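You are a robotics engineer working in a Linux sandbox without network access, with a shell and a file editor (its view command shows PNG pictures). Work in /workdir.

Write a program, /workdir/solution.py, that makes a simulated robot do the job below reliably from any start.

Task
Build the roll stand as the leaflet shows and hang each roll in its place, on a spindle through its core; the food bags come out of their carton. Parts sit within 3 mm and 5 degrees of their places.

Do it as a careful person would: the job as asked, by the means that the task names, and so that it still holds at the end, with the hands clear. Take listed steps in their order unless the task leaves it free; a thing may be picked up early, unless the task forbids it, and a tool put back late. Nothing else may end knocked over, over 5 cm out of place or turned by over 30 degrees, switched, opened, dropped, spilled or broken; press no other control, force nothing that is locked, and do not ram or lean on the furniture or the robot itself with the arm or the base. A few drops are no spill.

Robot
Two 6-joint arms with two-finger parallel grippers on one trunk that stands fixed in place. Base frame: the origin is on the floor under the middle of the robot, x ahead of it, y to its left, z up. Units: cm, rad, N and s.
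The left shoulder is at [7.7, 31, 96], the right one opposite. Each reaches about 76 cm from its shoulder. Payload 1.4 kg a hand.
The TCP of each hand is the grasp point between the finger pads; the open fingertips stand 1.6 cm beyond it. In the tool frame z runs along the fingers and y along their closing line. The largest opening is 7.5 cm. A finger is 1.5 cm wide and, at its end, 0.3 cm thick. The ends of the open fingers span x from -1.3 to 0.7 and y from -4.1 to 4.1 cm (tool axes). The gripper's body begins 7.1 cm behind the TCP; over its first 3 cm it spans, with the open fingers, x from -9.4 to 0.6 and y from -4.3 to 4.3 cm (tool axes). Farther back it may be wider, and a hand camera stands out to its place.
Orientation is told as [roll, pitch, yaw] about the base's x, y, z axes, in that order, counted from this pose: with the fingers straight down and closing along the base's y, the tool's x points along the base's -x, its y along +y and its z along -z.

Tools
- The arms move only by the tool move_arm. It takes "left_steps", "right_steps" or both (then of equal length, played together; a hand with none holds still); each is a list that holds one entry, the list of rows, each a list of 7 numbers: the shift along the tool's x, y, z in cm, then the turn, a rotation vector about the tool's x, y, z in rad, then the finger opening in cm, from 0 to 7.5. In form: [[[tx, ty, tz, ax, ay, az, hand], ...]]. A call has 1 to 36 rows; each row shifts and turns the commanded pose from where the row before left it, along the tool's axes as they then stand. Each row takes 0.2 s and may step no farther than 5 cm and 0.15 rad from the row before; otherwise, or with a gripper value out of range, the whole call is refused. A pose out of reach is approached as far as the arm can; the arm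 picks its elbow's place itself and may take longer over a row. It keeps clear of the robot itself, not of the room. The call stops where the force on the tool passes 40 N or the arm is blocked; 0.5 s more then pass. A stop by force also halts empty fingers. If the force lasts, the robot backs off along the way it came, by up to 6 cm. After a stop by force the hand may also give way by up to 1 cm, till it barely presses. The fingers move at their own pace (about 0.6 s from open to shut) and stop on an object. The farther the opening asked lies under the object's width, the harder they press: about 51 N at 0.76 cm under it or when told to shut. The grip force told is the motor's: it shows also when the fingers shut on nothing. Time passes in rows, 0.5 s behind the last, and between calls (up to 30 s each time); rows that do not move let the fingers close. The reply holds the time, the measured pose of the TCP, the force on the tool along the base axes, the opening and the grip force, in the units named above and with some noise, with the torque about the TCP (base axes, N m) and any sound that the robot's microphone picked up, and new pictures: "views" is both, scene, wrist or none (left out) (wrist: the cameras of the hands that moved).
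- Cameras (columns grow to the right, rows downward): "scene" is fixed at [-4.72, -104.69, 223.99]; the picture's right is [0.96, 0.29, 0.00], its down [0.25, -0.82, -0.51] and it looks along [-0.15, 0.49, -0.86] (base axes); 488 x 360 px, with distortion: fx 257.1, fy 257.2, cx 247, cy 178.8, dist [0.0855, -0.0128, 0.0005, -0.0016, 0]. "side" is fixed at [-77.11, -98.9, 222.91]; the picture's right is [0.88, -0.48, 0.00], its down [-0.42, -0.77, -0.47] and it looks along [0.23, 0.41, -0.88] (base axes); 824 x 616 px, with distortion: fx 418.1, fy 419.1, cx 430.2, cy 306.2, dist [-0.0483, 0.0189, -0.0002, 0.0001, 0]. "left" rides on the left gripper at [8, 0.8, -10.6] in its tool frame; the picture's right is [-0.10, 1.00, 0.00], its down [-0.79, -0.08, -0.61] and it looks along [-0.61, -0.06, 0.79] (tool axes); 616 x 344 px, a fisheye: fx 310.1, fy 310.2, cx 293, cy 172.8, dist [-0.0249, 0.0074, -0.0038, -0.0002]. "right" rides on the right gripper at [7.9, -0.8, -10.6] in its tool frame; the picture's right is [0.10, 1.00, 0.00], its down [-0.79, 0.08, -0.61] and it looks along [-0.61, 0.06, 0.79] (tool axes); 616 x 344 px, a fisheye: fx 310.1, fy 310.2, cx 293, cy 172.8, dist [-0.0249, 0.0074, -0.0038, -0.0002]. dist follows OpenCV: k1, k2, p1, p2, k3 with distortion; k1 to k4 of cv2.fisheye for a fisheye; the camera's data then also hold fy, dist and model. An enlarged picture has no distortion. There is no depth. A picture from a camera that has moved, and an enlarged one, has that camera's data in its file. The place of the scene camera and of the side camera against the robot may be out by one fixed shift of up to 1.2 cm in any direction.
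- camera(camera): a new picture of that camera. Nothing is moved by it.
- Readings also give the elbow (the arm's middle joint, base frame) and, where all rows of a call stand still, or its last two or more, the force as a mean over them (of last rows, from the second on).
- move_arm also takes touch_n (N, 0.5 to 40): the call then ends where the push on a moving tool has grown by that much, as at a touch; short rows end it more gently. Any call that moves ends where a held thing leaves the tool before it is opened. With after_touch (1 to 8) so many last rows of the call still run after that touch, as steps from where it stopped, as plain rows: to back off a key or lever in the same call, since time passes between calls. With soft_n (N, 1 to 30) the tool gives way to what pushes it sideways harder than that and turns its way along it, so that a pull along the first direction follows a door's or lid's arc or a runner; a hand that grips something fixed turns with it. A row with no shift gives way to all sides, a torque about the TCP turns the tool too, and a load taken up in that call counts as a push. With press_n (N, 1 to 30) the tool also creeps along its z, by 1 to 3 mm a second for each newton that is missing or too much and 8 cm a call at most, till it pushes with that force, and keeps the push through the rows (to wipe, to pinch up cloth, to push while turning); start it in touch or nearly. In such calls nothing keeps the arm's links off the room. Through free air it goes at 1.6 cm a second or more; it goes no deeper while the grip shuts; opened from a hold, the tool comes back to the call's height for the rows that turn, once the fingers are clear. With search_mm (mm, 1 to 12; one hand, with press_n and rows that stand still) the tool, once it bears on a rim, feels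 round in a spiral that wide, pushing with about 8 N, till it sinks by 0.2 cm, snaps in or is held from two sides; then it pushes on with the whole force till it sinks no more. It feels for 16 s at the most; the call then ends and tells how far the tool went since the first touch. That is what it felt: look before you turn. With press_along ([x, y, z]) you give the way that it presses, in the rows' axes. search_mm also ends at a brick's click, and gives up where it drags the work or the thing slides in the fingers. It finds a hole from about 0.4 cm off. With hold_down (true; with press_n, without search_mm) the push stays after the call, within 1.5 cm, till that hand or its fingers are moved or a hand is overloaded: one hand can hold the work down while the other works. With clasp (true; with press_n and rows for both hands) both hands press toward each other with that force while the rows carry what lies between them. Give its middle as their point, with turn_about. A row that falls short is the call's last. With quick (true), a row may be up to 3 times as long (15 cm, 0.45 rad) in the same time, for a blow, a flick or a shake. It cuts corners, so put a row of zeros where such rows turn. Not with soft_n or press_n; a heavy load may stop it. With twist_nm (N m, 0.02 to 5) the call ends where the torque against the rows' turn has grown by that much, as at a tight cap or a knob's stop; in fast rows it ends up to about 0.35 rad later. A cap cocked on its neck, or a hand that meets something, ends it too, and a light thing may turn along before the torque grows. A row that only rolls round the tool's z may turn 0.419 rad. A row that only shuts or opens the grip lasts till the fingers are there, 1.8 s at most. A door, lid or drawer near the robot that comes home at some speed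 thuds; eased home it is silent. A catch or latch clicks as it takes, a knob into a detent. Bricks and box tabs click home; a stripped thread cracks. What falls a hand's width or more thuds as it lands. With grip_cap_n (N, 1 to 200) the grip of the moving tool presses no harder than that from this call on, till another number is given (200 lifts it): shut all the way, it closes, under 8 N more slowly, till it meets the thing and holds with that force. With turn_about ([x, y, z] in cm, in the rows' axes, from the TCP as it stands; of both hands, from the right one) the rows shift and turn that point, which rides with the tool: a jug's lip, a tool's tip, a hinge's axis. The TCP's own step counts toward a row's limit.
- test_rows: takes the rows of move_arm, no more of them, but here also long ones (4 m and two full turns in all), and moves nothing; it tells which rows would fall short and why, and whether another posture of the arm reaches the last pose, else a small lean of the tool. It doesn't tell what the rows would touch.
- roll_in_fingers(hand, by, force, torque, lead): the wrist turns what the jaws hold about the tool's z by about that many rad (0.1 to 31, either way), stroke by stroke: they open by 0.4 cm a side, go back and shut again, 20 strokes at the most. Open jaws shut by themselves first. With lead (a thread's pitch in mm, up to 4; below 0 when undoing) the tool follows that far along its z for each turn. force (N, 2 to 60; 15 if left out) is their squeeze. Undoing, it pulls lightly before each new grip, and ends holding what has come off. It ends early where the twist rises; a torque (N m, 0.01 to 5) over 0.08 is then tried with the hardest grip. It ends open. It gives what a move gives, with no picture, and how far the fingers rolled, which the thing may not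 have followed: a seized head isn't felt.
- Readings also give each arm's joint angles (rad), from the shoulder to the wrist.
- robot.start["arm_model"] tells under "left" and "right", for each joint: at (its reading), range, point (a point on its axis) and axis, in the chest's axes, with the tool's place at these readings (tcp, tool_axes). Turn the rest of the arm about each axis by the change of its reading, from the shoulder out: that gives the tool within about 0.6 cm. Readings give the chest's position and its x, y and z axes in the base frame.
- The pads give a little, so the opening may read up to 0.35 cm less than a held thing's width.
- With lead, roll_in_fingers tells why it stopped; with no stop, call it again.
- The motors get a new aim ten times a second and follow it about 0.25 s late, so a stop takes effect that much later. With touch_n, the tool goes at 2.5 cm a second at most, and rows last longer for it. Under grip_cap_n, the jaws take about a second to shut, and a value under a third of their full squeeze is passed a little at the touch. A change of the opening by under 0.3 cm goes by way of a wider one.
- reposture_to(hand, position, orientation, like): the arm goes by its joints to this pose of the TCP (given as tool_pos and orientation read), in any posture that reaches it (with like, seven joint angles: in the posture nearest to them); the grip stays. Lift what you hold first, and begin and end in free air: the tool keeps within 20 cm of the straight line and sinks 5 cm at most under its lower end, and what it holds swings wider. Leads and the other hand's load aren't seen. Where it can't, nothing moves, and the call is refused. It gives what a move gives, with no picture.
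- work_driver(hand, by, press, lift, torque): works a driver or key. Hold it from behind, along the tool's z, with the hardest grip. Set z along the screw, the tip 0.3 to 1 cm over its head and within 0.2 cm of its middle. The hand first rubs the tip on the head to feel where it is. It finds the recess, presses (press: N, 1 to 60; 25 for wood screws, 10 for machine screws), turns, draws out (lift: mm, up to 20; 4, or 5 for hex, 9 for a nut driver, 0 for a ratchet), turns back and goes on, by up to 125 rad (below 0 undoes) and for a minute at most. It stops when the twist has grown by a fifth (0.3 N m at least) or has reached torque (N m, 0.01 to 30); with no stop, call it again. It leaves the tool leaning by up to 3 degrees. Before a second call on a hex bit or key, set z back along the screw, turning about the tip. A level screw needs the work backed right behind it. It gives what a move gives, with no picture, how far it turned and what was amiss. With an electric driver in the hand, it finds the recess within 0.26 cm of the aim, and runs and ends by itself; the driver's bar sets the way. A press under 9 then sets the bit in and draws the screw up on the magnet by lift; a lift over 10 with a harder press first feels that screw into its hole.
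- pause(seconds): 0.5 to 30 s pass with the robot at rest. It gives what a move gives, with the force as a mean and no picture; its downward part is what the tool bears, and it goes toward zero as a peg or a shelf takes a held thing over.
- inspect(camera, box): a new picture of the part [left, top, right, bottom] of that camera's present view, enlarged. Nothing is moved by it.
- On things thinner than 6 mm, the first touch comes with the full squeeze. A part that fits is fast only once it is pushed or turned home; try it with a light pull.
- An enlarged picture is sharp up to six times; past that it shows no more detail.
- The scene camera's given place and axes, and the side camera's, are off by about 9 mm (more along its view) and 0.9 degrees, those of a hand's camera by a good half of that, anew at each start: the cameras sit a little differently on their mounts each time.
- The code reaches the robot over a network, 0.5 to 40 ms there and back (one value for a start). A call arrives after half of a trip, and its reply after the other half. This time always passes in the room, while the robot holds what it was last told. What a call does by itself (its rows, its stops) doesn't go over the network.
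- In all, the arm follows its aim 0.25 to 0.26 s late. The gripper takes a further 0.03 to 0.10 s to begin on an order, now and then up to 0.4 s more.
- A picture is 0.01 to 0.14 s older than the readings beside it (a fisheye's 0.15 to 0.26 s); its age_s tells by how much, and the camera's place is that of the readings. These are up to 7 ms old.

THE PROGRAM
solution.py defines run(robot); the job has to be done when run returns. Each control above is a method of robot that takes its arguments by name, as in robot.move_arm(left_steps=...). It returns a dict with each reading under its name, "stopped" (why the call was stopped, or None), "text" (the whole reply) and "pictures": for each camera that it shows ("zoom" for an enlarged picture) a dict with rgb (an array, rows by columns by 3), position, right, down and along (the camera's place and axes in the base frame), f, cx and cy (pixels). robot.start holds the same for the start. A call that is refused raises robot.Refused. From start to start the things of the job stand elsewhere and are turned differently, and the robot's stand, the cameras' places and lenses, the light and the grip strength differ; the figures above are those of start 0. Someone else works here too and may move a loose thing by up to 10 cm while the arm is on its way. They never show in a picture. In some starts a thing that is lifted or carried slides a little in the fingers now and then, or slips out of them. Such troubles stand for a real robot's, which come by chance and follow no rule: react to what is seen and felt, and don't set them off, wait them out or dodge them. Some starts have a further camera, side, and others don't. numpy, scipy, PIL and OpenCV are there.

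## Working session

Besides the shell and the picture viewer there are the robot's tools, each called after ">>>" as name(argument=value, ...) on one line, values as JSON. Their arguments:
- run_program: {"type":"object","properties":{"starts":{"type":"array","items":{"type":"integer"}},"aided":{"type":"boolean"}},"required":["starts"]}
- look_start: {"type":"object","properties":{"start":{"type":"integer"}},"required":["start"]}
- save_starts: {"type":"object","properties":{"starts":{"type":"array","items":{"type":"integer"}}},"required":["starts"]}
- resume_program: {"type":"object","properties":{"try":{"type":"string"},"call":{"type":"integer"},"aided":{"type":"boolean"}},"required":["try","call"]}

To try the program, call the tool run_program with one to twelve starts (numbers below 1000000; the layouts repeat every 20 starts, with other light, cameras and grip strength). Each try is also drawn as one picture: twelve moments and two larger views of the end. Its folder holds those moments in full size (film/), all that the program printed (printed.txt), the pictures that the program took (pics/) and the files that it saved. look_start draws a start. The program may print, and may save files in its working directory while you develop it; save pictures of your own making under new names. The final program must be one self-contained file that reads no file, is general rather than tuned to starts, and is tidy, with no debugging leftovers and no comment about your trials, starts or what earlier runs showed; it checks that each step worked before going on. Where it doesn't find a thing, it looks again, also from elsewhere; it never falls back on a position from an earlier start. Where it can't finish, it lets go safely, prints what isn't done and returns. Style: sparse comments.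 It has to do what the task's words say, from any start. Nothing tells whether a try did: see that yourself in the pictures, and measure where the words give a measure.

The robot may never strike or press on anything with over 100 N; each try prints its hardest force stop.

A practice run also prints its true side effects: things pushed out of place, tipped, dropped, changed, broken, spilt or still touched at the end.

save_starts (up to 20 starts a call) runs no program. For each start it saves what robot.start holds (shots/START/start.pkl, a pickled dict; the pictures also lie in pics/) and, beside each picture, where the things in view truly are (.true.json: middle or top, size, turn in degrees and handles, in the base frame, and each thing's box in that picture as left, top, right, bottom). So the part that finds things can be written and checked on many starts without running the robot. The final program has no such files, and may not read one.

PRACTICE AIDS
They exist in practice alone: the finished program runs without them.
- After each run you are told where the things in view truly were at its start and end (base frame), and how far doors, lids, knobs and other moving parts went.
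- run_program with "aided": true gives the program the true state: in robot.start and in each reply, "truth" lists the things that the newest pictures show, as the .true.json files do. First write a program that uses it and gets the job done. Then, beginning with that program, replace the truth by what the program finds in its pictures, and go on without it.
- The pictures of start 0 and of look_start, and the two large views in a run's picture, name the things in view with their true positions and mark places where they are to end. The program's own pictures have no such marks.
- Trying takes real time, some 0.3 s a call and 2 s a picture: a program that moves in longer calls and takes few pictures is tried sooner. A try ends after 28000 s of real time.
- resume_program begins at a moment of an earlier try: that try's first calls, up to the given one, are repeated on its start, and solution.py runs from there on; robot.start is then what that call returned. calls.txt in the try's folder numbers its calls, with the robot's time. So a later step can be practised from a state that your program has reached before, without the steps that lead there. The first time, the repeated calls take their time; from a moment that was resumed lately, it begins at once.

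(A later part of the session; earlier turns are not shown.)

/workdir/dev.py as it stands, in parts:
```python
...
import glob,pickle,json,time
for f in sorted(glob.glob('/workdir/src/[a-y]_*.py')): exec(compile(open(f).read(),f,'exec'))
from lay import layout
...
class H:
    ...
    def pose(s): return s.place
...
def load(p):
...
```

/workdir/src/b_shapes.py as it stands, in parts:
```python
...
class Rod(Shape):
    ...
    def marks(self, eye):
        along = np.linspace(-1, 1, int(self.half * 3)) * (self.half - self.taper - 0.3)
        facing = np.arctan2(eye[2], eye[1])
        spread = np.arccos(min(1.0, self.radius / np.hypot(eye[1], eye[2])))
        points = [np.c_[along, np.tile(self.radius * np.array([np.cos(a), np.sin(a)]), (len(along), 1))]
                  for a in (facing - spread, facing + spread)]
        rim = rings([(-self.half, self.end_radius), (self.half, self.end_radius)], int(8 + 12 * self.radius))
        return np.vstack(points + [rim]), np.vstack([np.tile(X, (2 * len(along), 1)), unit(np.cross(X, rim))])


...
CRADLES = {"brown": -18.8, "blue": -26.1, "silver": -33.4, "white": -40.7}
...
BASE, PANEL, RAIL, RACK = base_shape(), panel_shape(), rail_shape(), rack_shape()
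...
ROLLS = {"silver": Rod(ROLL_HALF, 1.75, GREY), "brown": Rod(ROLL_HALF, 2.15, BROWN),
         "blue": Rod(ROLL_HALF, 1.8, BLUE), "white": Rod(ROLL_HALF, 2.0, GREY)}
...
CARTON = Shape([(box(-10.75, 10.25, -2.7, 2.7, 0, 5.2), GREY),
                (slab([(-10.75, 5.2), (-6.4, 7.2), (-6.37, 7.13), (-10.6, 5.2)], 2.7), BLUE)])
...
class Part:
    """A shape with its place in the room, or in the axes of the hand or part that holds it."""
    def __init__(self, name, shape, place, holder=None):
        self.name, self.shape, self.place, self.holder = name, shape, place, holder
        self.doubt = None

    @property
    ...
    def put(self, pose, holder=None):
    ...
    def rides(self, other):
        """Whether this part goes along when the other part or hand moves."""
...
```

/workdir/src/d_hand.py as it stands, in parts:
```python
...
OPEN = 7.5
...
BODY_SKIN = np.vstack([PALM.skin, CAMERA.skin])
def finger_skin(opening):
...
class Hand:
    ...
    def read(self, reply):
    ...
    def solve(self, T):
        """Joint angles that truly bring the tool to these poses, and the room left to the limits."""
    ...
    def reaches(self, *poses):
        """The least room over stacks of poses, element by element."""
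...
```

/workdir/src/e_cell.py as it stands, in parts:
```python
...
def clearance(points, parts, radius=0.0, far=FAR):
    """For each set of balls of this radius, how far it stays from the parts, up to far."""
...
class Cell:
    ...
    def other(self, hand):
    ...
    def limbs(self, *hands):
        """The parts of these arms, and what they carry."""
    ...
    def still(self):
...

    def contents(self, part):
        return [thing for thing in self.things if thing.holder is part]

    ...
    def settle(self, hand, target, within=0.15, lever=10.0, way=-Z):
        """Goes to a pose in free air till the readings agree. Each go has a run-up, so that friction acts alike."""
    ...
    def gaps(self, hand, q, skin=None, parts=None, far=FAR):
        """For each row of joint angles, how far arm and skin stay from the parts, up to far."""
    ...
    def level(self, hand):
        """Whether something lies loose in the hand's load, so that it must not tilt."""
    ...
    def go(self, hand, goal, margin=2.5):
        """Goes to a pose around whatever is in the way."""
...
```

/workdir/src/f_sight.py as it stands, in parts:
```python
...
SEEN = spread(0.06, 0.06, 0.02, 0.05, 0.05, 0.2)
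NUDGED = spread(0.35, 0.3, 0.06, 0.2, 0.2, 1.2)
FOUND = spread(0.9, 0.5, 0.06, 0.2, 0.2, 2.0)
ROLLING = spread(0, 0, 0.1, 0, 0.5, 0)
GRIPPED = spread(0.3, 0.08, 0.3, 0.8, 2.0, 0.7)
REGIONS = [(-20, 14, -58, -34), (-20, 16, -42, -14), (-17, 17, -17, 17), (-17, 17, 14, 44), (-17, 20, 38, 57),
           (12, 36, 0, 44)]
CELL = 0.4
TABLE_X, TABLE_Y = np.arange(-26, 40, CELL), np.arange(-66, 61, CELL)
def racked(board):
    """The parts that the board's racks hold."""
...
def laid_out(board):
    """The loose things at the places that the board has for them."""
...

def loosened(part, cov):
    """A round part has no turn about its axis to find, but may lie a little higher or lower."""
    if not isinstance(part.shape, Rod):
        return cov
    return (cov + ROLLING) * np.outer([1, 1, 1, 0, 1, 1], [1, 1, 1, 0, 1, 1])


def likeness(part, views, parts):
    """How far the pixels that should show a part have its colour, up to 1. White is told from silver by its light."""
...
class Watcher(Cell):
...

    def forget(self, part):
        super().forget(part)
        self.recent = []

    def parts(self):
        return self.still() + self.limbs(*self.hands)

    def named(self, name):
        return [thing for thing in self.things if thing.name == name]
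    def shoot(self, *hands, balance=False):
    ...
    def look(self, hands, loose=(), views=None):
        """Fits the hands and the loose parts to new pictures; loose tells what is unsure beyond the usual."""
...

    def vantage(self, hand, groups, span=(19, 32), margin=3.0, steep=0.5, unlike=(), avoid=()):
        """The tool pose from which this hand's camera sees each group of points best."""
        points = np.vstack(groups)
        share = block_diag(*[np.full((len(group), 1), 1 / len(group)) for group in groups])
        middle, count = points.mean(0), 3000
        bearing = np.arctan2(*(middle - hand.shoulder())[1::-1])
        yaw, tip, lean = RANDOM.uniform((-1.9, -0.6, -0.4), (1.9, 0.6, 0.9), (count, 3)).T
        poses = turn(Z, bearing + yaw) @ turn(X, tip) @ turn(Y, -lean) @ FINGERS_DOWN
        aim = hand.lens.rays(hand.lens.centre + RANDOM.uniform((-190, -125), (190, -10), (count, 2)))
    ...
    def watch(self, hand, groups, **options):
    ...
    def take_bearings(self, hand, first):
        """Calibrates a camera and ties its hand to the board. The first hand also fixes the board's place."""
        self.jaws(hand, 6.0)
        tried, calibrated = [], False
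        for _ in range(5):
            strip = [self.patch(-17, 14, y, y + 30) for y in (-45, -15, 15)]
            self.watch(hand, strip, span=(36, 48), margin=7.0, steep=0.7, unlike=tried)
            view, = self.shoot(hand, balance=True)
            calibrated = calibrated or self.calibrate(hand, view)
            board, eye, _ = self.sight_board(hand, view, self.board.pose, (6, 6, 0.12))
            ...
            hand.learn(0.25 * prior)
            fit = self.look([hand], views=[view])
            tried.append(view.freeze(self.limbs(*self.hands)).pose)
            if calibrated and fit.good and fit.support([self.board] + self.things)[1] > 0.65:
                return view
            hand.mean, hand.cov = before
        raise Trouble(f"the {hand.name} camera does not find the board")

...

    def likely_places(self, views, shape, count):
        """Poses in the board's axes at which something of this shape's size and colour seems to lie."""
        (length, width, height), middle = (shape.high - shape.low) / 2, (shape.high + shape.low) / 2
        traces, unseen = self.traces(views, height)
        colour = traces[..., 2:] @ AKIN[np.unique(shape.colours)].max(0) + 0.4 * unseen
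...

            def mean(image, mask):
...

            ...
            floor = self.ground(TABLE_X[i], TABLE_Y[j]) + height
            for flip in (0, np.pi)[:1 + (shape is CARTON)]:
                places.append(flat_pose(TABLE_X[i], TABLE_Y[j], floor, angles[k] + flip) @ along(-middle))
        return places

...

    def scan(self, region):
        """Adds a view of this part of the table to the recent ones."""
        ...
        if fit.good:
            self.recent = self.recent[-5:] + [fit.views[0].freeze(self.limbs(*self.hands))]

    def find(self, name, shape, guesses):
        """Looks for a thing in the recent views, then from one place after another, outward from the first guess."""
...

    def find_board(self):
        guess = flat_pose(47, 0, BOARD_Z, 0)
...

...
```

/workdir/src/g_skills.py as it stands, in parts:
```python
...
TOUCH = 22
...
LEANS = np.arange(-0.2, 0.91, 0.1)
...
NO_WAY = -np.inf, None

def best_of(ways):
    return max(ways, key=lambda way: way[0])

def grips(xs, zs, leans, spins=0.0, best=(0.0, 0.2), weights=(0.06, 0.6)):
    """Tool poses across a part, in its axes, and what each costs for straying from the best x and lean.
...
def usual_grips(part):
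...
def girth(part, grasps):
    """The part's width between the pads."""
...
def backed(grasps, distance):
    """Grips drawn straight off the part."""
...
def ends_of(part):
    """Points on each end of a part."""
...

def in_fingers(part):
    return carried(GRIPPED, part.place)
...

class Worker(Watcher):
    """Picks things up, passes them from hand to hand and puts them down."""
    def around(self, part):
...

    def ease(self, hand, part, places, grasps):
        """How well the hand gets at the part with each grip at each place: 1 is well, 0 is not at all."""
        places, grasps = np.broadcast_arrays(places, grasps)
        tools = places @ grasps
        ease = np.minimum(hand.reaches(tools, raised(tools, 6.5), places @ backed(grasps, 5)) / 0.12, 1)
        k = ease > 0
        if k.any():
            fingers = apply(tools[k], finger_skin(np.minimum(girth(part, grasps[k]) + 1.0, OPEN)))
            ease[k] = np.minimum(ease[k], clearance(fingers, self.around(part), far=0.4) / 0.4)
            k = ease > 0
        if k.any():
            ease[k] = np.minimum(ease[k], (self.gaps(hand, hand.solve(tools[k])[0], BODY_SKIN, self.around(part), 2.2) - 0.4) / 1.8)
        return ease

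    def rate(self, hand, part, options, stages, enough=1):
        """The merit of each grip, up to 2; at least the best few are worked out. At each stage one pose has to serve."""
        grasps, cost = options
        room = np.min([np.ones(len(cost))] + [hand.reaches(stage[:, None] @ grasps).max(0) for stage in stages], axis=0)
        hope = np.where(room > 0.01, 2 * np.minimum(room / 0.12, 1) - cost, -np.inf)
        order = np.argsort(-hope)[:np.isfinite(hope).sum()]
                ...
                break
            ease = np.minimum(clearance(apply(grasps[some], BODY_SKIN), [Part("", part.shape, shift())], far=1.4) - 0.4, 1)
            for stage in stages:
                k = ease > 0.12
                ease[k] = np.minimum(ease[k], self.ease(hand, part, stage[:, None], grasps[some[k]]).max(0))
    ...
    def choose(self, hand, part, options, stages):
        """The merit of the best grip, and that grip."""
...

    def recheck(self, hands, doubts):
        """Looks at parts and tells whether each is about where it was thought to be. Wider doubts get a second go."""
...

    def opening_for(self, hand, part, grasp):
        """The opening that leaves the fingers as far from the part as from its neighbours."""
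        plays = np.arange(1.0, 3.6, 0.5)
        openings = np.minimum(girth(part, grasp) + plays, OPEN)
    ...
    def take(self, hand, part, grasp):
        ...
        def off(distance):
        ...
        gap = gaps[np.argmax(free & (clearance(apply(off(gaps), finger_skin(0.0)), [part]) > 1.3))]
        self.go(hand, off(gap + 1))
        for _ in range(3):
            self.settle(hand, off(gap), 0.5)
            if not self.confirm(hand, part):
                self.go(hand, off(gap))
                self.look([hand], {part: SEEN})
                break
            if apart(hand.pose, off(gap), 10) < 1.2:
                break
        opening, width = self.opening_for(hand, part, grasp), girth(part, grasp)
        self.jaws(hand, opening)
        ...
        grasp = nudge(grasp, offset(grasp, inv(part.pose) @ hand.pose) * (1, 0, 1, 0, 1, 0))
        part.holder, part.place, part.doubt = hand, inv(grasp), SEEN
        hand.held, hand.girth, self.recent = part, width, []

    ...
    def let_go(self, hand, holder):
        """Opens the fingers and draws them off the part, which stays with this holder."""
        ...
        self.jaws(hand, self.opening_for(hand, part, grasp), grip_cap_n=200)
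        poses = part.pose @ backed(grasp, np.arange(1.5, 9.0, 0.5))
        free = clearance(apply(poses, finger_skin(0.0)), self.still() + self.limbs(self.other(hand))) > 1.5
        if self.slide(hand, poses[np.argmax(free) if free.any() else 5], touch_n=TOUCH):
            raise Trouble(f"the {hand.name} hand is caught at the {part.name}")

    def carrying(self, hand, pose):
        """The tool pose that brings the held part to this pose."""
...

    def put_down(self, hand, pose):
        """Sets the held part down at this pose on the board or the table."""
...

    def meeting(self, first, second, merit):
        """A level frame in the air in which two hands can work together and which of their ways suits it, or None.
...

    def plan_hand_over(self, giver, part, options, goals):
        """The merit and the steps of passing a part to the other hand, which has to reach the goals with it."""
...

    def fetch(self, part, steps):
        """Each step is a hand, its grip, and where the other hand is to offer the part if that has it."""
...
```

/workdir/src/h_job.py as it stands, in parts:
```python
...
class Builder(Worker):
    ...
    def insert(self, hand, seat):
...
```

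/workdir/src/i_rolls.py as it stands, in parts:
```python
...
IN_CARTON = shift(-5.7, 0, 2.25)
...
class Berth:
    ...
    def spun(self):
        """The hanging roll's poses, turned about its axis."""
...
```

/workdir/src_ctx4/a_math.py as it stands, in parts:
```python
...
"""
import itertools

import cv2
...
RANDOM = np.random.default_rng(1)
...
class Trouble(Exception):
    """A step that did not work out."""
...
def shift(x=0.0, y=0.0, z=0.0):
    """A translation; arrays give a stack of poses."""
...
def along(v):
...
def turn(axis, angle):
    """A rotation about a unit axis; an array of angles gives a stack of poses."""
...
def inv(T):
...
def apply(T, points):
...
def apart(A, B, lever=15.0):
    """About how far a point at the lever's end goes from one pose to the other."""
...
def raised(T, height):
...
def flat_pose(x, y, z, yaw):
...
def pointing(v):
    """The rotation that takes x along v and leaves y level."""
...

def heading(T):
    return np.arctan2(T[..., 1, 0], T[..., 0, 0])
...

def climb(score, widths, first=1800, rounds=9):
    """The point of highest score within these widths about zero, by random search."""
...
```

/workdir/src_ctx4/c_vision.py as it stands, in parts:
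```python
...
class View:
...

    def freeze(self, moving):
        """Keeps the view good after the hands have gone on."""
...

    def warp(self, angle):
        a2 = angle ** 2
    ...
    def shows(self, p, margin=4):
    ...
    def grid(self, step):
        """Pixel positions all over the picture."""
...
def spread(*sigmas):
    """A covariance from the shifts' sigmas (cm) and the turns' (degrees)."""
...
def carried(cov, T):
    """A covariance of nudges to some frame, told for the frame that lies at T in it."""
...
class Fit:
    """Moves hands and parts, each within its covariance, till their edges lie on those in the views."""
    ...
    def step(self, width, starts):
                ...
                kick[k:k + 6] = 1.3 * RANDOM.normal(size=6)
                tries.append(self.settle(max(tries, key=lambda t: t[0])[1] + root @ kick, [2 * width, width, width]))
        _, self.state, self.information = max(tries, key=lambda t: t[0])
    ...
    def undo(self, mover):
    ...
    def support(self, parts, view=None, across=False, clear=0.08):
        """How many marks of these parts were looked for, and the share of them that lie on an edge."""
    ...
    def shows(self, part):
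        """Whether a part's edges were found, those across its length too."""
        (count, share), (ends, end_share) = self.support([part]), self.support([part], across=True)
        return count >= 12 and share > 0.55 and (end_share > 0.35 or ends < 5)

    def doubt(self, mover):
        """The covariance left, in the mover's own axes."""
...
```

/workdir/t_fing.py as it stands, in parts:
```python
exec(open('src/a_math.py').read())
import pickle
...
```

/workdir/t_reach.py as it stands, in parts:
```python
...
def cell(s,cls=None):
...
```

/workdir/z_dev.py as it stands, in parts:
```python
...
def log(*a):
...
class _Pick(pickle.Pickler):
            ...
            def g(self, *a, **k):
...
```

```bash
cd /workdir && cat > t_x.py <<'EOF'
from dev import *
c=load('runs/021_start1/cell.pkl')['cell']
roll,=c.named('white');g=inv(roll.place);print(g)
b=c.berths[3];P=c.base.pose@b.spun();h=c.right
print('body vs part',clearance(apply(g[None],BODY_SKIN),[Part('',roll.shape,shift())],far=1.4))
tools=P@g
print(h.reaches(tools,raised(tools,6.5),P@backed(g,5)))
print(clearance(apply(tools,finger_skin(5.0)),c.around(roll),far=2))
print(c.gaps(h,h.solve(tools)[0],BODY_SKIN,c.around(roll),2.2))
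cart=Part('c',CARTON,shift())
for x in (-8.6,-8.2,-7.6):
    G=grips(x,0.3,LEANS)[0][::2];print(x,clearance(apply(IN_CARTON@G,finger_skin(4.0)),[cart]))
print(LEANS)
EOF
python3 t_x.py
```

```text
[[-0.95 -0.    0.3  -8.33]
 [-0.    1.    0.   -0.01]
 [-0.3  -0.   -0.95 -0.05]
 [ 0.    0.    0.    1.  ]]
body vs part [1.4]
[ 0.48  0.54  0.6   0.67  0.75  0.83  0.91  0.96  0.9   0.82  0.71  0.59  0.46  0.33  0.19  0.   -0.25 -1.11 -1.26 -1.41 -1.55 -2.58 -2.45 -2.31 -2.17 -2.03 -1.89 -1.74
 -1.6  -1.46 -1.34 -1.24 -1.14 -1.04 -0.69 -0.75 -0.8  -0.86 -0.91 -0.97 -1.04 -1.06]
[-0.4  -0.39 -0.37 -0.39 -0.37 -0.36 -0.4  -0.33 -0.18 -0.08  0.02 -0.13 -0.4  -0.57 -1.07 -1.62 -1.44 -1.43 -1.46 -1.72 -1.26 -1.27 -1.72 -1.46 -1.43 -1.44 -1.62 -1.07
 -0.56 -0.39 -0.12  0.   -0.09 -0.19 -0.34 -0.39 -0.36 -0.36 -0.4  -0.36 -0.4  -0.39]
[ 0.22  0.46  0.66  0.93  1.28  1.73  2.2   2.2   2.2   2.2   2.14  1.66  1.24  0.68  0.14  0.05 -0.41 -0.41 -0.45 -1.55 -3.34 -1.02  0.    0.6   0.88  1.43  1.75  2.2
  1.99  1.99  2.2   2.2   2.2   2.2   2.2   2.2   1.72  1.28  0.94  0.66  0.47  0.21]
-8.6 [-0.68 -0.53 -0.32 -0.    0.43  0.85  1.2   1.48  1.69  1.76  1.8   1.76]
-8.2 [-0.68 -0.68 -0.35 -0.02  0.26  0.55  0.8   1.08  1.29  1.36  1.4   1.36]
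-7.6 [-0.68 -0.68 -0.63 -0.46 -0.27 -0.05  0.2   0.48  0.69  0.76  0.8   0.76]
[-0.2 -0.1  0.   0.1  0.2  0.3  0.4  0.5  0.6  0.7  0.8  0.9]
```

```bash
cd /workdir
python3 - <<'EOF'
import re,glob,collections,numpy as np
S=collections.defaultdict(list)
for f in glob.glob('/workdir/runs/021_*/log.txt'):
    L=open(f).read().split('\n')
    for i,l in enumerate(L):
        m=re.search(r'\*(\w+) \(.*\) sd \(.*\) (\d+):([\d.]+) (\d+):([\d.]+)',l)
        if m and int(l.split()[0][1:])>22: S[m[1]].append((int(m[2]),float(m[3]),int(m[4]),float(m[5])))
for k,v in S.items():
    v=np.array(v);e=v[v[:,2]>=5]
    print(k,len(v),'count',np.percentile(v[:,0],[0,10,50]),'share',np.sort(v[:,1])[:8],np.median(v[:,1]),'ends<5:',(v[:,2]<5).sum(),'end',np.sort(e[:,3])[:10],np.median(e[:,3]))
EOF
for s in 0 1 3 4; do python3 lg.py 021_start$s 0 | grep "STEP\|RELEASE\|enter\|^[0-9]* take" | cut -c1-90 | awk '{printf "%s; ", $0} END{print ""}' | sed 's/([^)]*)//g; s/RELEASE/R/g; s/ F [-0-9,]*//g'; done
```

```text
panel 46 count [ 51.  111.5 135. ] share [0.86 0.89 0.89 0.9  0.9  0.91 0.91 0.92] 0.96 ends<5: 0 end [0.86 0.88 0.88 0.89 0.9  0.9  0.91 0.91 0.91 0.93] 0.955
base 130 count [103.  306.9 481. ] share [0.79 0.79 0.79 0.79 0.8  0.8  0.8  0.8 ] 0.91 ends<5: 0 end [0.78 0.8  0.82 0.84 0.84 0.84 0.85 0.85 0.85 0.86] 0.94
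rail 42 count [ 46.   53.5 118. ] share [0.88 0.89 0.89 0.91 0.91 0.92 0.92 0.92] 0.97 ends<5: 6 end [0.45 0.54 0.55 0.6  0.6  0.66 0.71 0.73 0.75 0.77] 0.9
silver 23 count [48.  57.4 70. ] share [0.39 0.39 0.45 0.47 0.62 0.63 0.63 0.63] 0.69 ends<5: 0 end [0.16 0.31 0.37 0.41 0.43 0.52 0.56 0.62 0.64 0.76] 0.77
spindle 92 count [ 7.  9. 18.] share [0.18 0.55 0.56 0.57 0.57 0.58 0.63 0.63] 0.935 ends<5: 31 end [0.25 0.29 0.4  0.54 0.57 0.62 0.62 0.67 0.68 0.71] 1.0
brown 40 count [58.  70.8 97.5] share [0.77 0.79 0.79 0.8  0.8  0.8  0.81 0.81] 0.9 ends<5: 0 end [0.54 0.69 0.69 0.7  0.7  0.71 0.73 0.75 0.76 0.76] 0.87
blue 26 count [57.  62.5 71. ] share [0.57 0.58 0.75 0.77 0.8  0.81 0.85 0.91] 0.92 ends<5: 0 end [0.4  0.41 0.63 0.66 0.69 0.7  0.73 0.85 0.88 0.88] 0.955
carton 7 count [32. 32. 80.] share [0.19 0.24 0.75 0.98 0.98 1.   1.  ] 0.98 ends<5: 0 end [0.15 0.26 0.99 1.   1.   1.   1.  ] 1.0
white 3 count [42.  42.6 45. ] share [0.61 0.97 0.97] 0.97 ends<5: 0 end [0.72 0.96 0.98] 0.96
13 STEP t=43; 13 take left panel ; 32 enter left panel  .; 41 enter left panel  .; 46 R panel ; 49 STEP t=127; 49 take left panel ; 66 enter left panel  .; 71 R panel ; 74 STEP t=184; 74 take left rail ; 84 take right rail ; 92 R rail ; 102 enter right rail  .; 107 R rail ; 110 STEP t=268; 110 take left rail ; 129 enter left rail  .; 134 R rail ; 137 STEP t=340; 137 take right silver ; 147 take left spindle ; 168 R spindle ; 188 R silver ; 191 STEP t=454; 191 take right brown ; 201 take left spindle ; 222 R spindle ; 246 R brown ; 249 STEP t=578; 249 take right blue ; 258 take left spindle ; 277 R spindle ; 297 R blue ; 300 STEP t=684; 300 take right carton ; 314 R carton ; 317 take right white ; 329 STEP t=745; 329 take left spindle ; 
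16 STEP t=50; 16 take left panel ; 35 enter left panel  .; 40 R panel ; 43 STEP t=114; 43 take left panel ; 59 enter left panel  .; 64 R panel ; 67 STEP t=169; 67 take left rail ; 85 enter left rail  .; 90 R rail ; 93 STEP t=228; 93 take left rail ; 111 enter left rail  .; 116 R rail ; 119 STEP t=298; 119 take right silver ; 129 take left spindle ; 151 R spindle ; 156 take left spindle ; 166 R spindle ; 184 R silver ; 187 STEP t=440; 187 take right brown ; 197 take left spindle ; 218 R spindle ; 223 take left spindle ; 234 R spindle ; 280 STEP t=642; 320 R brown ; 323 STEP t=715; 323 take right blue ; 333 take left spindle ; 356 R spindle ; 360 take left spindle ; 371 R spindle ; 406 R blue ; 409 STEP t=890; 409 take right carton ; 424 R carton ; 427 take right white ; 439 take left spindle ; 
13 STEP t=41; 13 take left panel ; 33 enter left panel  .; 43 enter left panel  .; 48 R panel ; 51 STEP t=129; 51 take left panel ; 68 enter left panel  .; 73 R panel ; 76 STEP t=187; 76 take left rail ; 92 take right rail ; 103 R rail ; 113 enter right rail  .; 118 R rail ; 121 STEP t=294; 121 take left rail ; 138 enter left rail  .; 143 R rail ; 146 STEP t=365; 146 take right silver ; 157 take left spindle ; 170 STEP t=417; 
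9 STEP t=19; 9 take left panel ; 29 enter left panel  .; 34 R panel ; 37 STEP t=97; 37 take left panel ; 54 enter left panel  .; 59 R panel ; 62 STEP t=154; 62 take left rail ; 79 enter left rail  .; 84 R rail ; 87 STEP t=215; 87 take left rail ; 103 enter left rail  .; 108 R rail ; 111 STEP t=283; 111 take right silver ; 121 take left spindle ; 143 R spindle ; 148 take left spindle ; 158 R spindle ; 181 R silver ; 184 STEP t=430; 184 take right brown ; 193 take left spindle ; 202 STEP t=462; 202 take left spindle ; 224 R spindle ; 229 take left spindle ; 240 R spindle ; 255 R brown ; 258 STEP t=582; 258 take right blue ; 267 take left spindle ; 289 R spindle ; 293 take left spindle ; 307 R spindle ; 322 R blue ; 325 STEP t=721; 
```

```bash
cd /workdir && python3 - <<'EOF'
import re,glob
for f in sorted(glob.glob('/workdir/runs/021_*/log.txt')):
    L=open(f).read().split('\n');fit=None;ctx=''
    for i,l in enumerate(L):
        w=l.split()
        if len(w)>1 and w[1] in('take','thread','hang','centre','insert'): ctx=w[1]
        if len(w)>1 and w[1].startswith('fit'): fit=w[1]
        m=re.search(r'\*(\w+) (\(.*\)) sd \(.*\) (\d+):([\d.]+) (\d+):([\d.]+)',l)
        if m and int(w[0][1:])>22 and m[1]!='carton' and (float(m[4])<0.64 or (int(m[5])>=5 and float(m[6])<0.6)):
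            t=next((x for x in L[i:i+14] if '=TRUE '+m[1] in x),'')
            print(f[18:24],w[0],fit,ctx,m[1],m[3],m[4],m[5],m[6],t.split('err')[-1])
EOF
```

```text
start0 c182 fit74 hang silver 78 0.62 26 0.62  (-0.2,0,0.2|0.2)
start0 c291 fit87 hang spindle 16 0.63 6 0.83  (0,0,0|0.3)
start0 c342 fit94 thread white 76 0.61 57 0.72  (-0.1,0.8,0.9|1.3)
start1 c160 fit75 take spindle 39 0.89 12 0.54  (-0.1,-0.1,0|0.4)
start1 c178 fit77 hang silver 87 0.63 33 0.84  (-0.1,0,0.1|-0.0)
start1 c308 fit105 hang brown 102 0.77 34 0.54  (-0.3,-0.1,0.1|-0.1)
start1 c387 fit119 hang spindle 9 0.55 3 1.00  (-0.1,-0.1,0|-0.2)
start1 c387 fit120 hang spindle 9 0.57 3 1.00  (-0.1,-0.1,0|-0.2)
start1 c393 fit122 hang spindle 9 0.58 3 1.00  (-0.2,0,0.1|-0.1)
start1 c400 fit126 hang spindle 12 0.63 6 0.83  (-0.1,0,-0.1|-0.2)
start3 c150 fit68 take silver 66 0.65 13 0.16  (-6.5,-0.2,0.3|0.0)
start3 c150 fit69 take silver 68 0.76 11 0.41  (-5.3,-0.2,0.4|0.2)
start3 c152 fit70 take silver 63 0.77 11 0.37  (-5.1,-0.2,0.4|0.2)
start3 c170 fit72 thread spindle 14 0.57 14 0.57  (-0.7,-0.6,3.9|-2.3)
start3 c170 fit72 thread silver 59 0.47 28 0.52  (-1,-3.1,5.2|4.9)
start3 c170 fit73 thread silver 71 0.45 39 0.56  (-1.3,-2.6,5.6|7.7)
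start3 c174 fit74 thread spindle 50 0.18 12 0.84  (-1.8,-1.1,3.7|-9.1)
start3 c174 fit74 thread silver 73 0.39 32 0.43  (0,-3.4,4.9|7.4)
start3 c174 fit75 thread spindle 63 0.56 14 0.40  (-1.2,-0.8,1.1|-6.9)
start3 c174 fit75 thread silver 48 0.39 26 0.31  (0.1,-3.7,5.1|8.3)
start4 c66 fit37 take rail 53 0.94 5 0.45  (0,0,0|0.4)
start4 c106 fit45 insert rail 131 0.91 16 0.55  (-0.1,-0.2,0|0.4)
start4 c108 fit46 insert rail 133 0.92 16 0.54  (-0.1,-0.2,0|0.2)
start4 c165 fit52 hang silver 80 0.63 33 0.79  (0,-0.1,0|0.8)
start4 c170 fit54 hang silver 59 0.63 20 0.90  (0.1,0,0|0.3)
start4 c297 fit69 take spindle 35 0.67 12 0.25  (-0.1,-0.3,0.1|-0.0)
start4 c297 fit69 take blue 64 0.57 39 0.40  (-0.1,-0.2,0.1|0.0)
start4 c297 fit70 take spindle 35 0.68 12 0.29  (-0.1,-0.5,0.1|-0.1)
start4 c297 fit70 take blue 63 0.58 38 0.41  (-0.1,-0.2,0|0.0)
```

View /workdir/runs/021_start4/fit069.jpg

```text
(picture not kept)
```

View /workdir/runs/021_start1/fit119.jpg

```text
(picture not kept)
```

```bash
cd /workdir && rm -rf src_ctx5 && cp -r src src_ctx5 && python3 - <<'EOF'
import re
def sub(f,a,b,n=1):
    p='/workdir/src/'+f;s=open(p).read();assert s.count(a)>=1,(f,a[:60]);assert n!=1 or s.count(a)==1,(f,a[:60],s.count(a));open(p,'w').write(s.replace(a,b))
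def between(f,a,b,new):
    p='/workdir/src/'+f;s=open(p).read();i=s.index(a);j=s.index(b,i) if b else len(s);open(p,'w').write(s[:i]+new+s[j:])
open('/workdir/ed.py','w').write('''def sub(f,a,b,n=1):
    p='/workdir/src/'+f;s=open(p).read();assert s.count(a)>=1,(f,a[:60]);assert n!=1 or s.count(a)==1,(f,a[:60],s.count(a));open(p,'w').write(s.replace(a,b))
def between(f,a,b,new):
    p='/workdir/src/'+f;s=open(p).read();i=s.index(a);j=s.index(b,i) if b else len(s);open(p,'w').write(s[:i]+new+s[j:])
''')
sub('a_math.py','import itertools\n','import copy\nimport itertools\n')
sub('a_math.py','''def heading(T):''','''def unspun(T):
    """A pose turned about its x till its y is level."""
    return along(T[:3, 3]) @ pointing(T[:3, 0])


def heading(T):''')
sub('a_math.py','''def climb(score''','''def best_of(choices):
    return max(choices, key=lambda choice: choice[0])


def climb(score''')
sub('b_shapes.py','int(self.half * 3))','int(self.half * 3 / min(1.0, self.radius)))')
sub('c_vision.py','max(tries, key=lambda t: t[0])','best_of(tries)',0)
sub('c_vision.py','return count >= 12 and share','return count >= 8 and share')
between('c_vision.py','    def freeze(self','    def warp','''    def frozen(self, moving):
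        """A copy that stays good after the hands have gone on."""
        view = copy.copy(self)
        view.camera = Part("camera", None, self.pose)
        view.blockers = [Part(part.name, part.shape, part.pose) for part in moving]
        return view

''')
between('e_cell.py','    def forget(self','    def contents','''    def forget(self, part):
        """The part, and what goes with it, is no longer where it was thought to be."""
        part.put(part.pose, self.board)
        lost = [part] + [thing for thing in self.things if thing.rides(part) and thing is not part]
        self.things = [thing for thing in self.things if thing not in lost]
        self.missing += lost

''')
# ---- sight
sub('f_sight.py','''GRIPPED = spread''','''DROPPED = spread(0, 0, 0.5, 8.0, 2.5, 0)
GRIPPED = spread''')
sub('f_sight.py','''CELL = 0.4''','''CONTAINERS = {"white": ["carton"], "spindle": list(ROLLS)}
CELL = 0.4''')
sub('f_sight.py','''def loosened(part, cov):''','''def rests(part):
    """The places in the board's racks and cradles for a part of this kind."""
    if part.name in ROLLS:
        return shift(0, list(CRADLES.values())[:3], part.shape.radius)
    return np.array([other.place for other in racked(None) + laid_out(None) if other.name == part.name])


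def lying(part, cov):
    """A covariance in level axes, told in the axes of a part that may lie on its side."""
    return carried(cov, inv(unspun(part.pose)) @ part.pose)


def unsure(part):
    """How far a part may have crept since it was last seen."""
    return carried(GRIPPED, part.place) if isinstance(part.holder, Hand) else lying(part, NUDGED)


def loosened(part, cov):''')
sub('f_sight.py','''            tried.append(view.freeze(self.limbs(*self.hands)).pose)
''','''            tried.append(view.pose)
''')
sub('f_sight.py','''> 0.65:
                return view
''','''> 0.65:
                return view.frozen(self.limbs(*self.hands))
''')
sub('f_sight.py','''    def vantage(self''','''    def recheck(self, hands, doubts, views=None):
        """Looks at parts. Returns the fit if each is about where it was thought to be; wider doubts get a second go."""
        views, movers = views or self.shoot(*hands), [*doubts, *hands]
        before = [mover.place for mover in movers]
        for scale in (1, 9):
            fit = self.look(hands, {part: scale * doubt for part, doubt in doubts.items()}, views)
            if all(fit.shows(part) for part in doubts):
                return fit
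            for mover, place in zip(movers, before):
                mover.place = place
        return None

    def vantage(self''')
between('f_sight.py','    def likely_places','        traces, unseen','''    def likely_places(self, views, shape, stance, count):
        """Poses in the board's axes at which something of this shape's size and colour seems to lie in this stance."""
        length, width, height = abs(apply(stance, shape.high - shape.low)) / 2
''')
between('f_sight.py','''            for flip in (0, np.pi)''','    def scan(self','''            for flip in (0, np.pi)[:1 + (shape in (CARTON, PANEL))]:
                pose = flat_pose(TABLE_X[i], TABLE_Y[j], floor, angles[k] + flip)
                places.append(pose @ stance @ along(-(shape.high + shape.low) / 2))
        return places

    def candidates(self, part, views):
        """Likely places with their doubts. One that reaches into a rack is raised to lie on it."""
        heights = np.arange(0, 2.5, 0.25)
        for stance in turn(X, [0, np.pi / 2, -np.pi / 2][:3 if part.shape in (PANEL, RAIL) else 1]):
            for place in self.likely_places(views, part.shape, stance, 5):
                skins = apply(self.board.pose @ raised(place, heights), part.shape.skin)
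                height = heights[np.argmax(clearance(skins, self.fixtures, far=0.1) > -0.3)]
                yield raised(place, height), FOUND + DROPPED * (height > 0)

    def family(self, part):
        """A part and what is fixed in it."""
        return [part] + [thing for thing in self.things + self.missing if thing.holder is part and thing.doubt is None]

    def try_place(self, part, views, doubt):
        """Fits a part to frozen views, and tells how well it shows there, up to about 1."""
        points, family = apply(part.pose, part.shape.skin), self.family(part)
        views = [view for view in views if view.shows(apply(inv(view.pose), points)).mean() > 0.15]
        views = sorted(views, key=lambda view: np.linalg.norm(view.pose[:3, 3] - part.pose[:3, 3]))[:3]
        if not views:
            return 0.0
        others = [other for other in self.still() if other not in family]
        doubts = {part: loosened(part, doubt), **{view.camera: spread(*[0.05] * 3, *[0.1] * 3) for view in views}}
        fit = Fit(views, others + family, family, doubts)
        for view in views:
            fit.undo(view.camera)
        (count, share), (ends, end_share) = (fit.support(family, across=a, clear=0.2) for a in (False, True))
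        part.doubt = fit.doubt(part) + 4 * SEEN
        merit = 0.7 * share * min(1, count / 30) + 0.3 * end_share * min(1, ends / 8)
        return merit * (0.5 + 0.5 * likeness(part, views, others + family[1:]))

    def plausible(self, part):
        """Whether a part rests on something, and does not run through another thing."""
        skin = apply(part.pose, part.shape.skin)[None]
        solid = [thing for thing in self.things if thing.name not in CONTAINERS.get(part.name, ())]
        return clearance(skin, solid)[0] > -0.45 and clearance(skin, self.fixtures + self.things)[0] < 0.8

    def detect(self, part, views, guesses):
        """Looks for a missing part in these views, first at the guessed places. Tells whether it is there."""
        holder, tries = part.holder, [(0.6, part.place, part.doubt)]
        part.holder = self.board
        for group in ([(place, FOUND) for place in guesses], self.candidates(part, views)):
            for part.place, doubt in group:
                merit = self.try_place(part, views, lying(part, doubt))
                tries.append((merit * self.plausible(part), part.place, part.doubt))
                if tries[-1][0] > 0.9:
                    break
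            if best_of(tries)[0] > 0.8:
                break
        merit, part.place, part.doubt = best_of(tries)
        part.holder = self.board if merit > 0.6 else holder
        return merit > 0.6

    def relocate(self, part, views):
        """Searches these views for a part that has pivoted in the fingers or has slid along itself."""
        views = [view.frozen([limb for limb in self.limbs(*self.hands) if not limb.rides(part)]) for view in views]
        searches = [grid(0, np.arange(-10, 10.1, 2))]
        if part.holder in self.hands:
            searches.insert(0, grid(np.radians(np.arange(-63, 64, 7)), 0))
        for pivots, slides in searches:
            start, tries = part.place, [(0.45, part.place, part.doubt)]
            for pivot, slide in zip(pivots, slides):
                part.place = turn(Y, pivot) @ start @ shift(slide)
                merit = self.try_place(part, views, 6 * unsure(part))
                tries.append((merit + 0.1 * (pivot == slide == 0), part.place, part.doubt))
            _, part.place, part.doubt = best_of(tries)

''')
sub('f_sight.py','fit.views[0].freeze(','fit.views[0].frozen(')
between('f_sight.py','    def find(self','    def find_board','''    def find(self, part, guesses):
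        """Looks for a missing part in the recent views, then from one place after another, outward from the first guess."""
        x, y = np.clip(guesses[0][:2, 3], (-6, -48), (12, 44))
        regions = sorted(REGIONS, key=lambda r: abs(np.mean(r[2:]) - y))
        for region in [(x - 16, x + 16, y - 13, y + 13)] * 2 + regions[:2] + regions + [None]:
            if self.recent and self.detect(part, self.recent, guesses):
                family = self.family(part)
                self.things += family
                self.missing = [thing for thing in self.missing if thing not in family]
                return
            if region:
                self.scan(region)
        raise Trouble(f"the {part.name} is not to be found")

''')
# ---- skills
between('g_skills.py','def best_of','def grips','')
between('g_skills.py','def in_fingers','class Worker','')
between('g_skills.py','    def ease(self','    def rate','''    def ease(self, hand, part, places, grasps):
        """How well the hand gets at the part with each grip at each place: 1 is well, 0 is only just."""
        places, grasps = np.broadcast_arrays(places, grasps)
        tools = places @ grasps
        ease = np.minimum(hand.reaches(tools, raised(tools, 6.5), places @ backed(grasps, 5)) / 0.14, 1)
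        k = ease > 0
        if k.any():
            fingers = apply(tools[k], finger_skin(np.minimum(girth(part, grasps[k]) + 0.7, OPEN)))
            ease[k] = np.minimum(ease[k], (clearance(fingers, self.around(part), far=0.5) + 0.15) / 0.6)
            k = ease > 0
        if k.any():
            ease[k] = np.minimum(ease[k], self.gaps(hand, hand.solve(tools[k])[0], BODY_SKIN, self.around(part), 2.2) / 2.2)
        return ease

    def serves(self, hand, goals):
        """Whether the grip on the held part will do at these stages."""
        return all(self.ease(hand, hand.held, stage, inv(hand.held.place)).max() > 0 for stage in goals)

''')
sub('g_skills.py','np.where(room > 0.01, 2 * np.minimum(room / 0.12, 1) - cost','np.where(room > 0.04, 2 * np.minimum(room / 0.14, 1) - cost')
sub('g_skills.py','far=1.4) - 0.4, 1)','far=1.4) - 0.2, 1)')
sub('g_skills.py','ease > 0.12','ease > 0.3',0)
between('g_skills.py','    def recheck(self','    def opening_for','''    def sight(self, hands, part):
        """Tells whether a part shows where it was thought to be, or slid or pivoted from there."""
        views = self.shoot(*hands)
        watched = [part] + [part.holder] * (part.holder in self.things)
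        fit = self.recheck(hands, {thing: unsure(thing) + lying(thing, DROPPED) * thing.adrift for thing in watched}, views)
        ends, share = fit.support([part], across=True) if fit else (0, 0)
        if ends >= 5 and share > 0.7:
            return True
        place = part.place
        self.relocate(part, views)
        if apart(place, part.place, 10) > 1.0 and self.recheck(hands, {thing: unsure(thing) for thing in watched}, views):
            return True
        part.place = place
        return bool(fit)

    def seek(self, hand, part):
        """Looks at a part with this hand's camera from one place after another, and tells whether it shows."""
        eyes, hands = [], [hand] + [other for other in self.hands if other is not hand and part.rides(other)]
        for _ in range(3):
            self.watch(hand, ends_of(part), span=(24, 36), steep=0.25 if part.holder in self.hands else 0.8, unlike=eyes)
            if self.sight(hands, part):
                return True
            eyes.append(hand.camera.pose)
        return False

    def confirm(self, hand, part):
        """Makes sure of a part's pose, if need be from other places. Tells whether the hand has stayed put."""
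        carried_along = part.rides(self.other(hand))
        if self.sight([hand] + [self.other(hand)] * carried_along, part):
            return True
        if self.seek(hand, part):
            return False
        if part.holder not in self.hands:
            self.forget(part.holder if part.holder.name == "carton" else part)
        raise Trouble(f"the {part.name} is not where it was")

''')
sub('g_skills.py','''        self.go(hand, off(gap + 1))
        for _ in range(3):
            self.settle(hand, off(gap), 0.5)
            if not self.confirm(hand, part):
                self.go(hand, off(gap))
                self.look([hand], {part: SEEN})
                break
            if apart(hand.pose, off(gap), 10) < 1.2:
                break
''','''        self.go(hand, off(gap + 1))
        self.settle(hand, off(gap), 0.5)
        expected, stayed = part.pose, self.confirm(hand, part)
        if apart(expected, part.pose, 10) > 2.0:
            raise Trouble(f"the {part.name} has moved")
        if not stayed or apart(hand.pose, off(gap), 10) > 1.2:
            self.go(hand, off(gap))
            self.look([hand], {part: 4 * SEEN})
''')
sub('g_skills.py','plays = np.arange(1.0, 3.6, 0.5)','plays = np.r_[0.7, np.arange(1.0, 3.6, 0.5)]')
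sub('g_skills.py','''        part.holder, part.place, part.doubt = hand, inv(grasp), SEEN
''','''        part.home = part.place if part.home is None else part.home
        part.holder, part.place, part.doubt, part.adrift = hand, inv(grasp), SEEN, False
''')
sub('b_shapes.py','''        self.doubt = None
''','''        self.doubt, self.home, self.adrift = None, None, False
''')
between('g_skills.py','''        poses = part.pose @ backed(grasp, np.arange(1.5''','    def carrying','''        poses = part.pose @ backed(grasp, np.arange(1.5, 9.0, 0.5))
        gaps = clearance(apply(poses, finger_skin(0.0)), self.still() + self.limbs(self.other(hand)), far=1.5)
        if self.slide(hand, poses[np.argmax(np.where(hand.reaches(poses) > -0.02, gaps, -9))], touch_n=TOUCH):
            raise Trouble(f"the {hand.name} hand is caught at the {part.name}")

''')
between('g_skills.py','    def put_down','    def meeting','''    def put_down(self, hand, places):
        """Sets the held part down at the handiest of these places. If it has pivoted, being set down rights it."""
        part = hand.held
        pivots = np.radians([0, -12, 12, -24, 24, -36, 36, -48, 48])
        skins = apply(self.board.pose @ raised(places, 0.6), part.shape.skin)
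        free = clearance(skins, [thing for thing in self.things if not thing.rides(hand)], far=0.5)
        ease = self.ease(hand, part, self.board.pose @ places[:, None], inv(turn(Y, pivots) @ part.place))
        k, n = np.unravel_index(np.argmax(ease + 4 * free[:, None] - 1.5 * abs(pivots)), ease.shape)
        pose, pivot = self.board.pose @ places[k], turn(Y, pivots[n])
        self.go(hand, raised(pose @ inv(pivot @ part.place), 3.5 + 22 * abs(np.sin(pivots[n]))))
        self.look([hand], {part: 0.25 * unsure(part)})
        part.place = pivot @ part.place
        self.slide(hand, self.carrying(hand, raised(pose, 1.5)), pace=0.8, free=not n)
        if not n:
            self.settle(hand, self.carrying(hand, raised(pose, 1.0)), 0.25)
        self.slide(hand, self.carrying(hand, raised(pose, -0.1)), free=False, touch_n=TOUCH)
        self.let_go(hand, self.board)
        part.place, part.doubt = places[k], unsure(part)

    def put_back(self, hand):
        """Sets the held part down in a rack or a cradle; the carton goes where it stood."""
        part = hand.held
        if part.shape is CARTON:
            return self.put_down(hand, part.home[None])
        x, flip, spin = grid((0, -3, 3), (0, np.pi), np.linspace(-np.pi, np.pi, 21) if isinstance(part.shape, Rod) else 0)
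        return self.put_down(hand, (rests(part)[:, None] @ shift(x) @ turn(Z, flip) @ turn(X, spin)).reshape(-1, 4, 4))

''')
between('g_skills.py','    def plan_hand_over','    def fetch','''    def plan_hand_over(self, giver, gives, takes):
        """From rated grips of both hands, the best way to pass a part: its merit, the two grips and the meeting pose."""
        pairs = np.column_stack(grid(*(np.flatnonzero(np.isfinite(merit)) for _, merit in (gives, takes))))
        if not len(pairs):
            return None
        i, j = RANDOM.permutation(pairs)[:1500].T
        gripper = [Part("", p.shape, shift(y=side * 1.5)) for p, side in zip(giver.body, (-1, 1, 0, 0))]
        skin = np.vstack([finger_skin(OPEN), BODY_SKIN])[::2]
        gap = clearance(apply(inv(gives[0][i]) @ takes[0][j], skin), gripper, far=3.0)
        merit = np.where(gap > 1.5, 0.5 * (gives[1][i] - 2) + takes[1][j] + 0.4 * (gap - 3), -np.inf)
        k = np.argsort(-merit)[:min(np.isfinite(merit).sum(), 200)]
        gives, takes = gives[0][i[k]], takes[0][j[k]]
        found = len(k) and self.meeting((giver, backed(gives[:, None], (0, 4))),
                                        (self.other(giver), backed(takes[:, None], (0, 7))), merit[k])
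        return (merit[k[found[1]]] - 0.4, gives[found[1]], takes[found[1]], found[0]) if found else None

    def plan_passing(self, first, part, takes, count):
        """The merit and the steps of passing a part on from this hand once, or there and back, into one of these grips."""
        options, second = usual_grips(part), self.other(first)
        if second.held or first.held not in (part, None):
            return NO_WAY
        if first.held:
            gives, steps = (inv(part.place)[None], np.full(1, 2.0)), []
        else:
            gives = options[0], self.rate(first, part, options, [part.pose[None]], np.inf)
        back = count > 1 and self.plan_hand_over(second, (options[0], 2 - options[1]), takes)
        there = (back or count == 1) and self.plan_hand_over(first, gives, (back[1][None], back[:1]) if back else takes)
        if not there:
            return NO_WAY
        steps = [(first, there[1], None)] * (not first.held) + [(second, *there[2:])]
        return there[0], steps + [(first, *back[2:])] if back else steps

    def plan(self, part, options, goals, takers):
        """The best way to get a part into one of these hands with a grip that serves at the goals: merit and steps."""
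        if part.holder in takers and self.serves(part.holder, goals):
            return 2.0, []
        ways = [NO_WAY]
        for hand in takers:
            if not hand.held and part.holder not in self.hands:
                merit, grasp = self.choose(hand, part, options, [part.pose[None], *goals])
                ways.append((merit, [(hand, grasp, None)]))
        if best_of(ways)[0] < 0.2:
            takes = {hand: (options[0], self.rate(hand, part, options, goals, np.inf)) for hand in takers}
            ways += [self.plan_passing(self.other(hand), part, takes[hand], 1) for hand in takers]
            for hand in takers * 3:
                if best_of(ways)[0] < -0.6 and part.shape is not PANEL or part.holder is hand:
                    ways.append(self.plan_passing(hand, part, takes[hand], 2))
        return best_of(ways)

''')
EOF
grep -n "in_fingers\|upright_rod" src/*.py | cut -c1-120
```

```text
src/h_job.py:76:        doubts = {part: in_fingers(part), self.base: NUDGED}
src/i_rolls.py:48:        spindle.put(upright_rod(roll.pose) @ shift(x, 0, -CORE_PLAY), roll)
src/i_rolls.py:109:        if not self.recheck(self.hands, {roll: in_fingers(roll), spindle: in_fingers(spindle)}):
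src/i_rolls.py:114:            self.look(self.hands, {roll: roll.doubt, spindle: spindle.doubt + 0.1 * in_fingers(spindl
src/i_rolls.py:145:        doubts = {roll: in_fingers(roll), spindle: IN_CORE, self.base: NUDGED}
src/i_rolls.py:157:            shown = self.recheck([hand, observer], {roll: 0.3 * in_fingers(roll), spindle: IN_SLOTS, 
```

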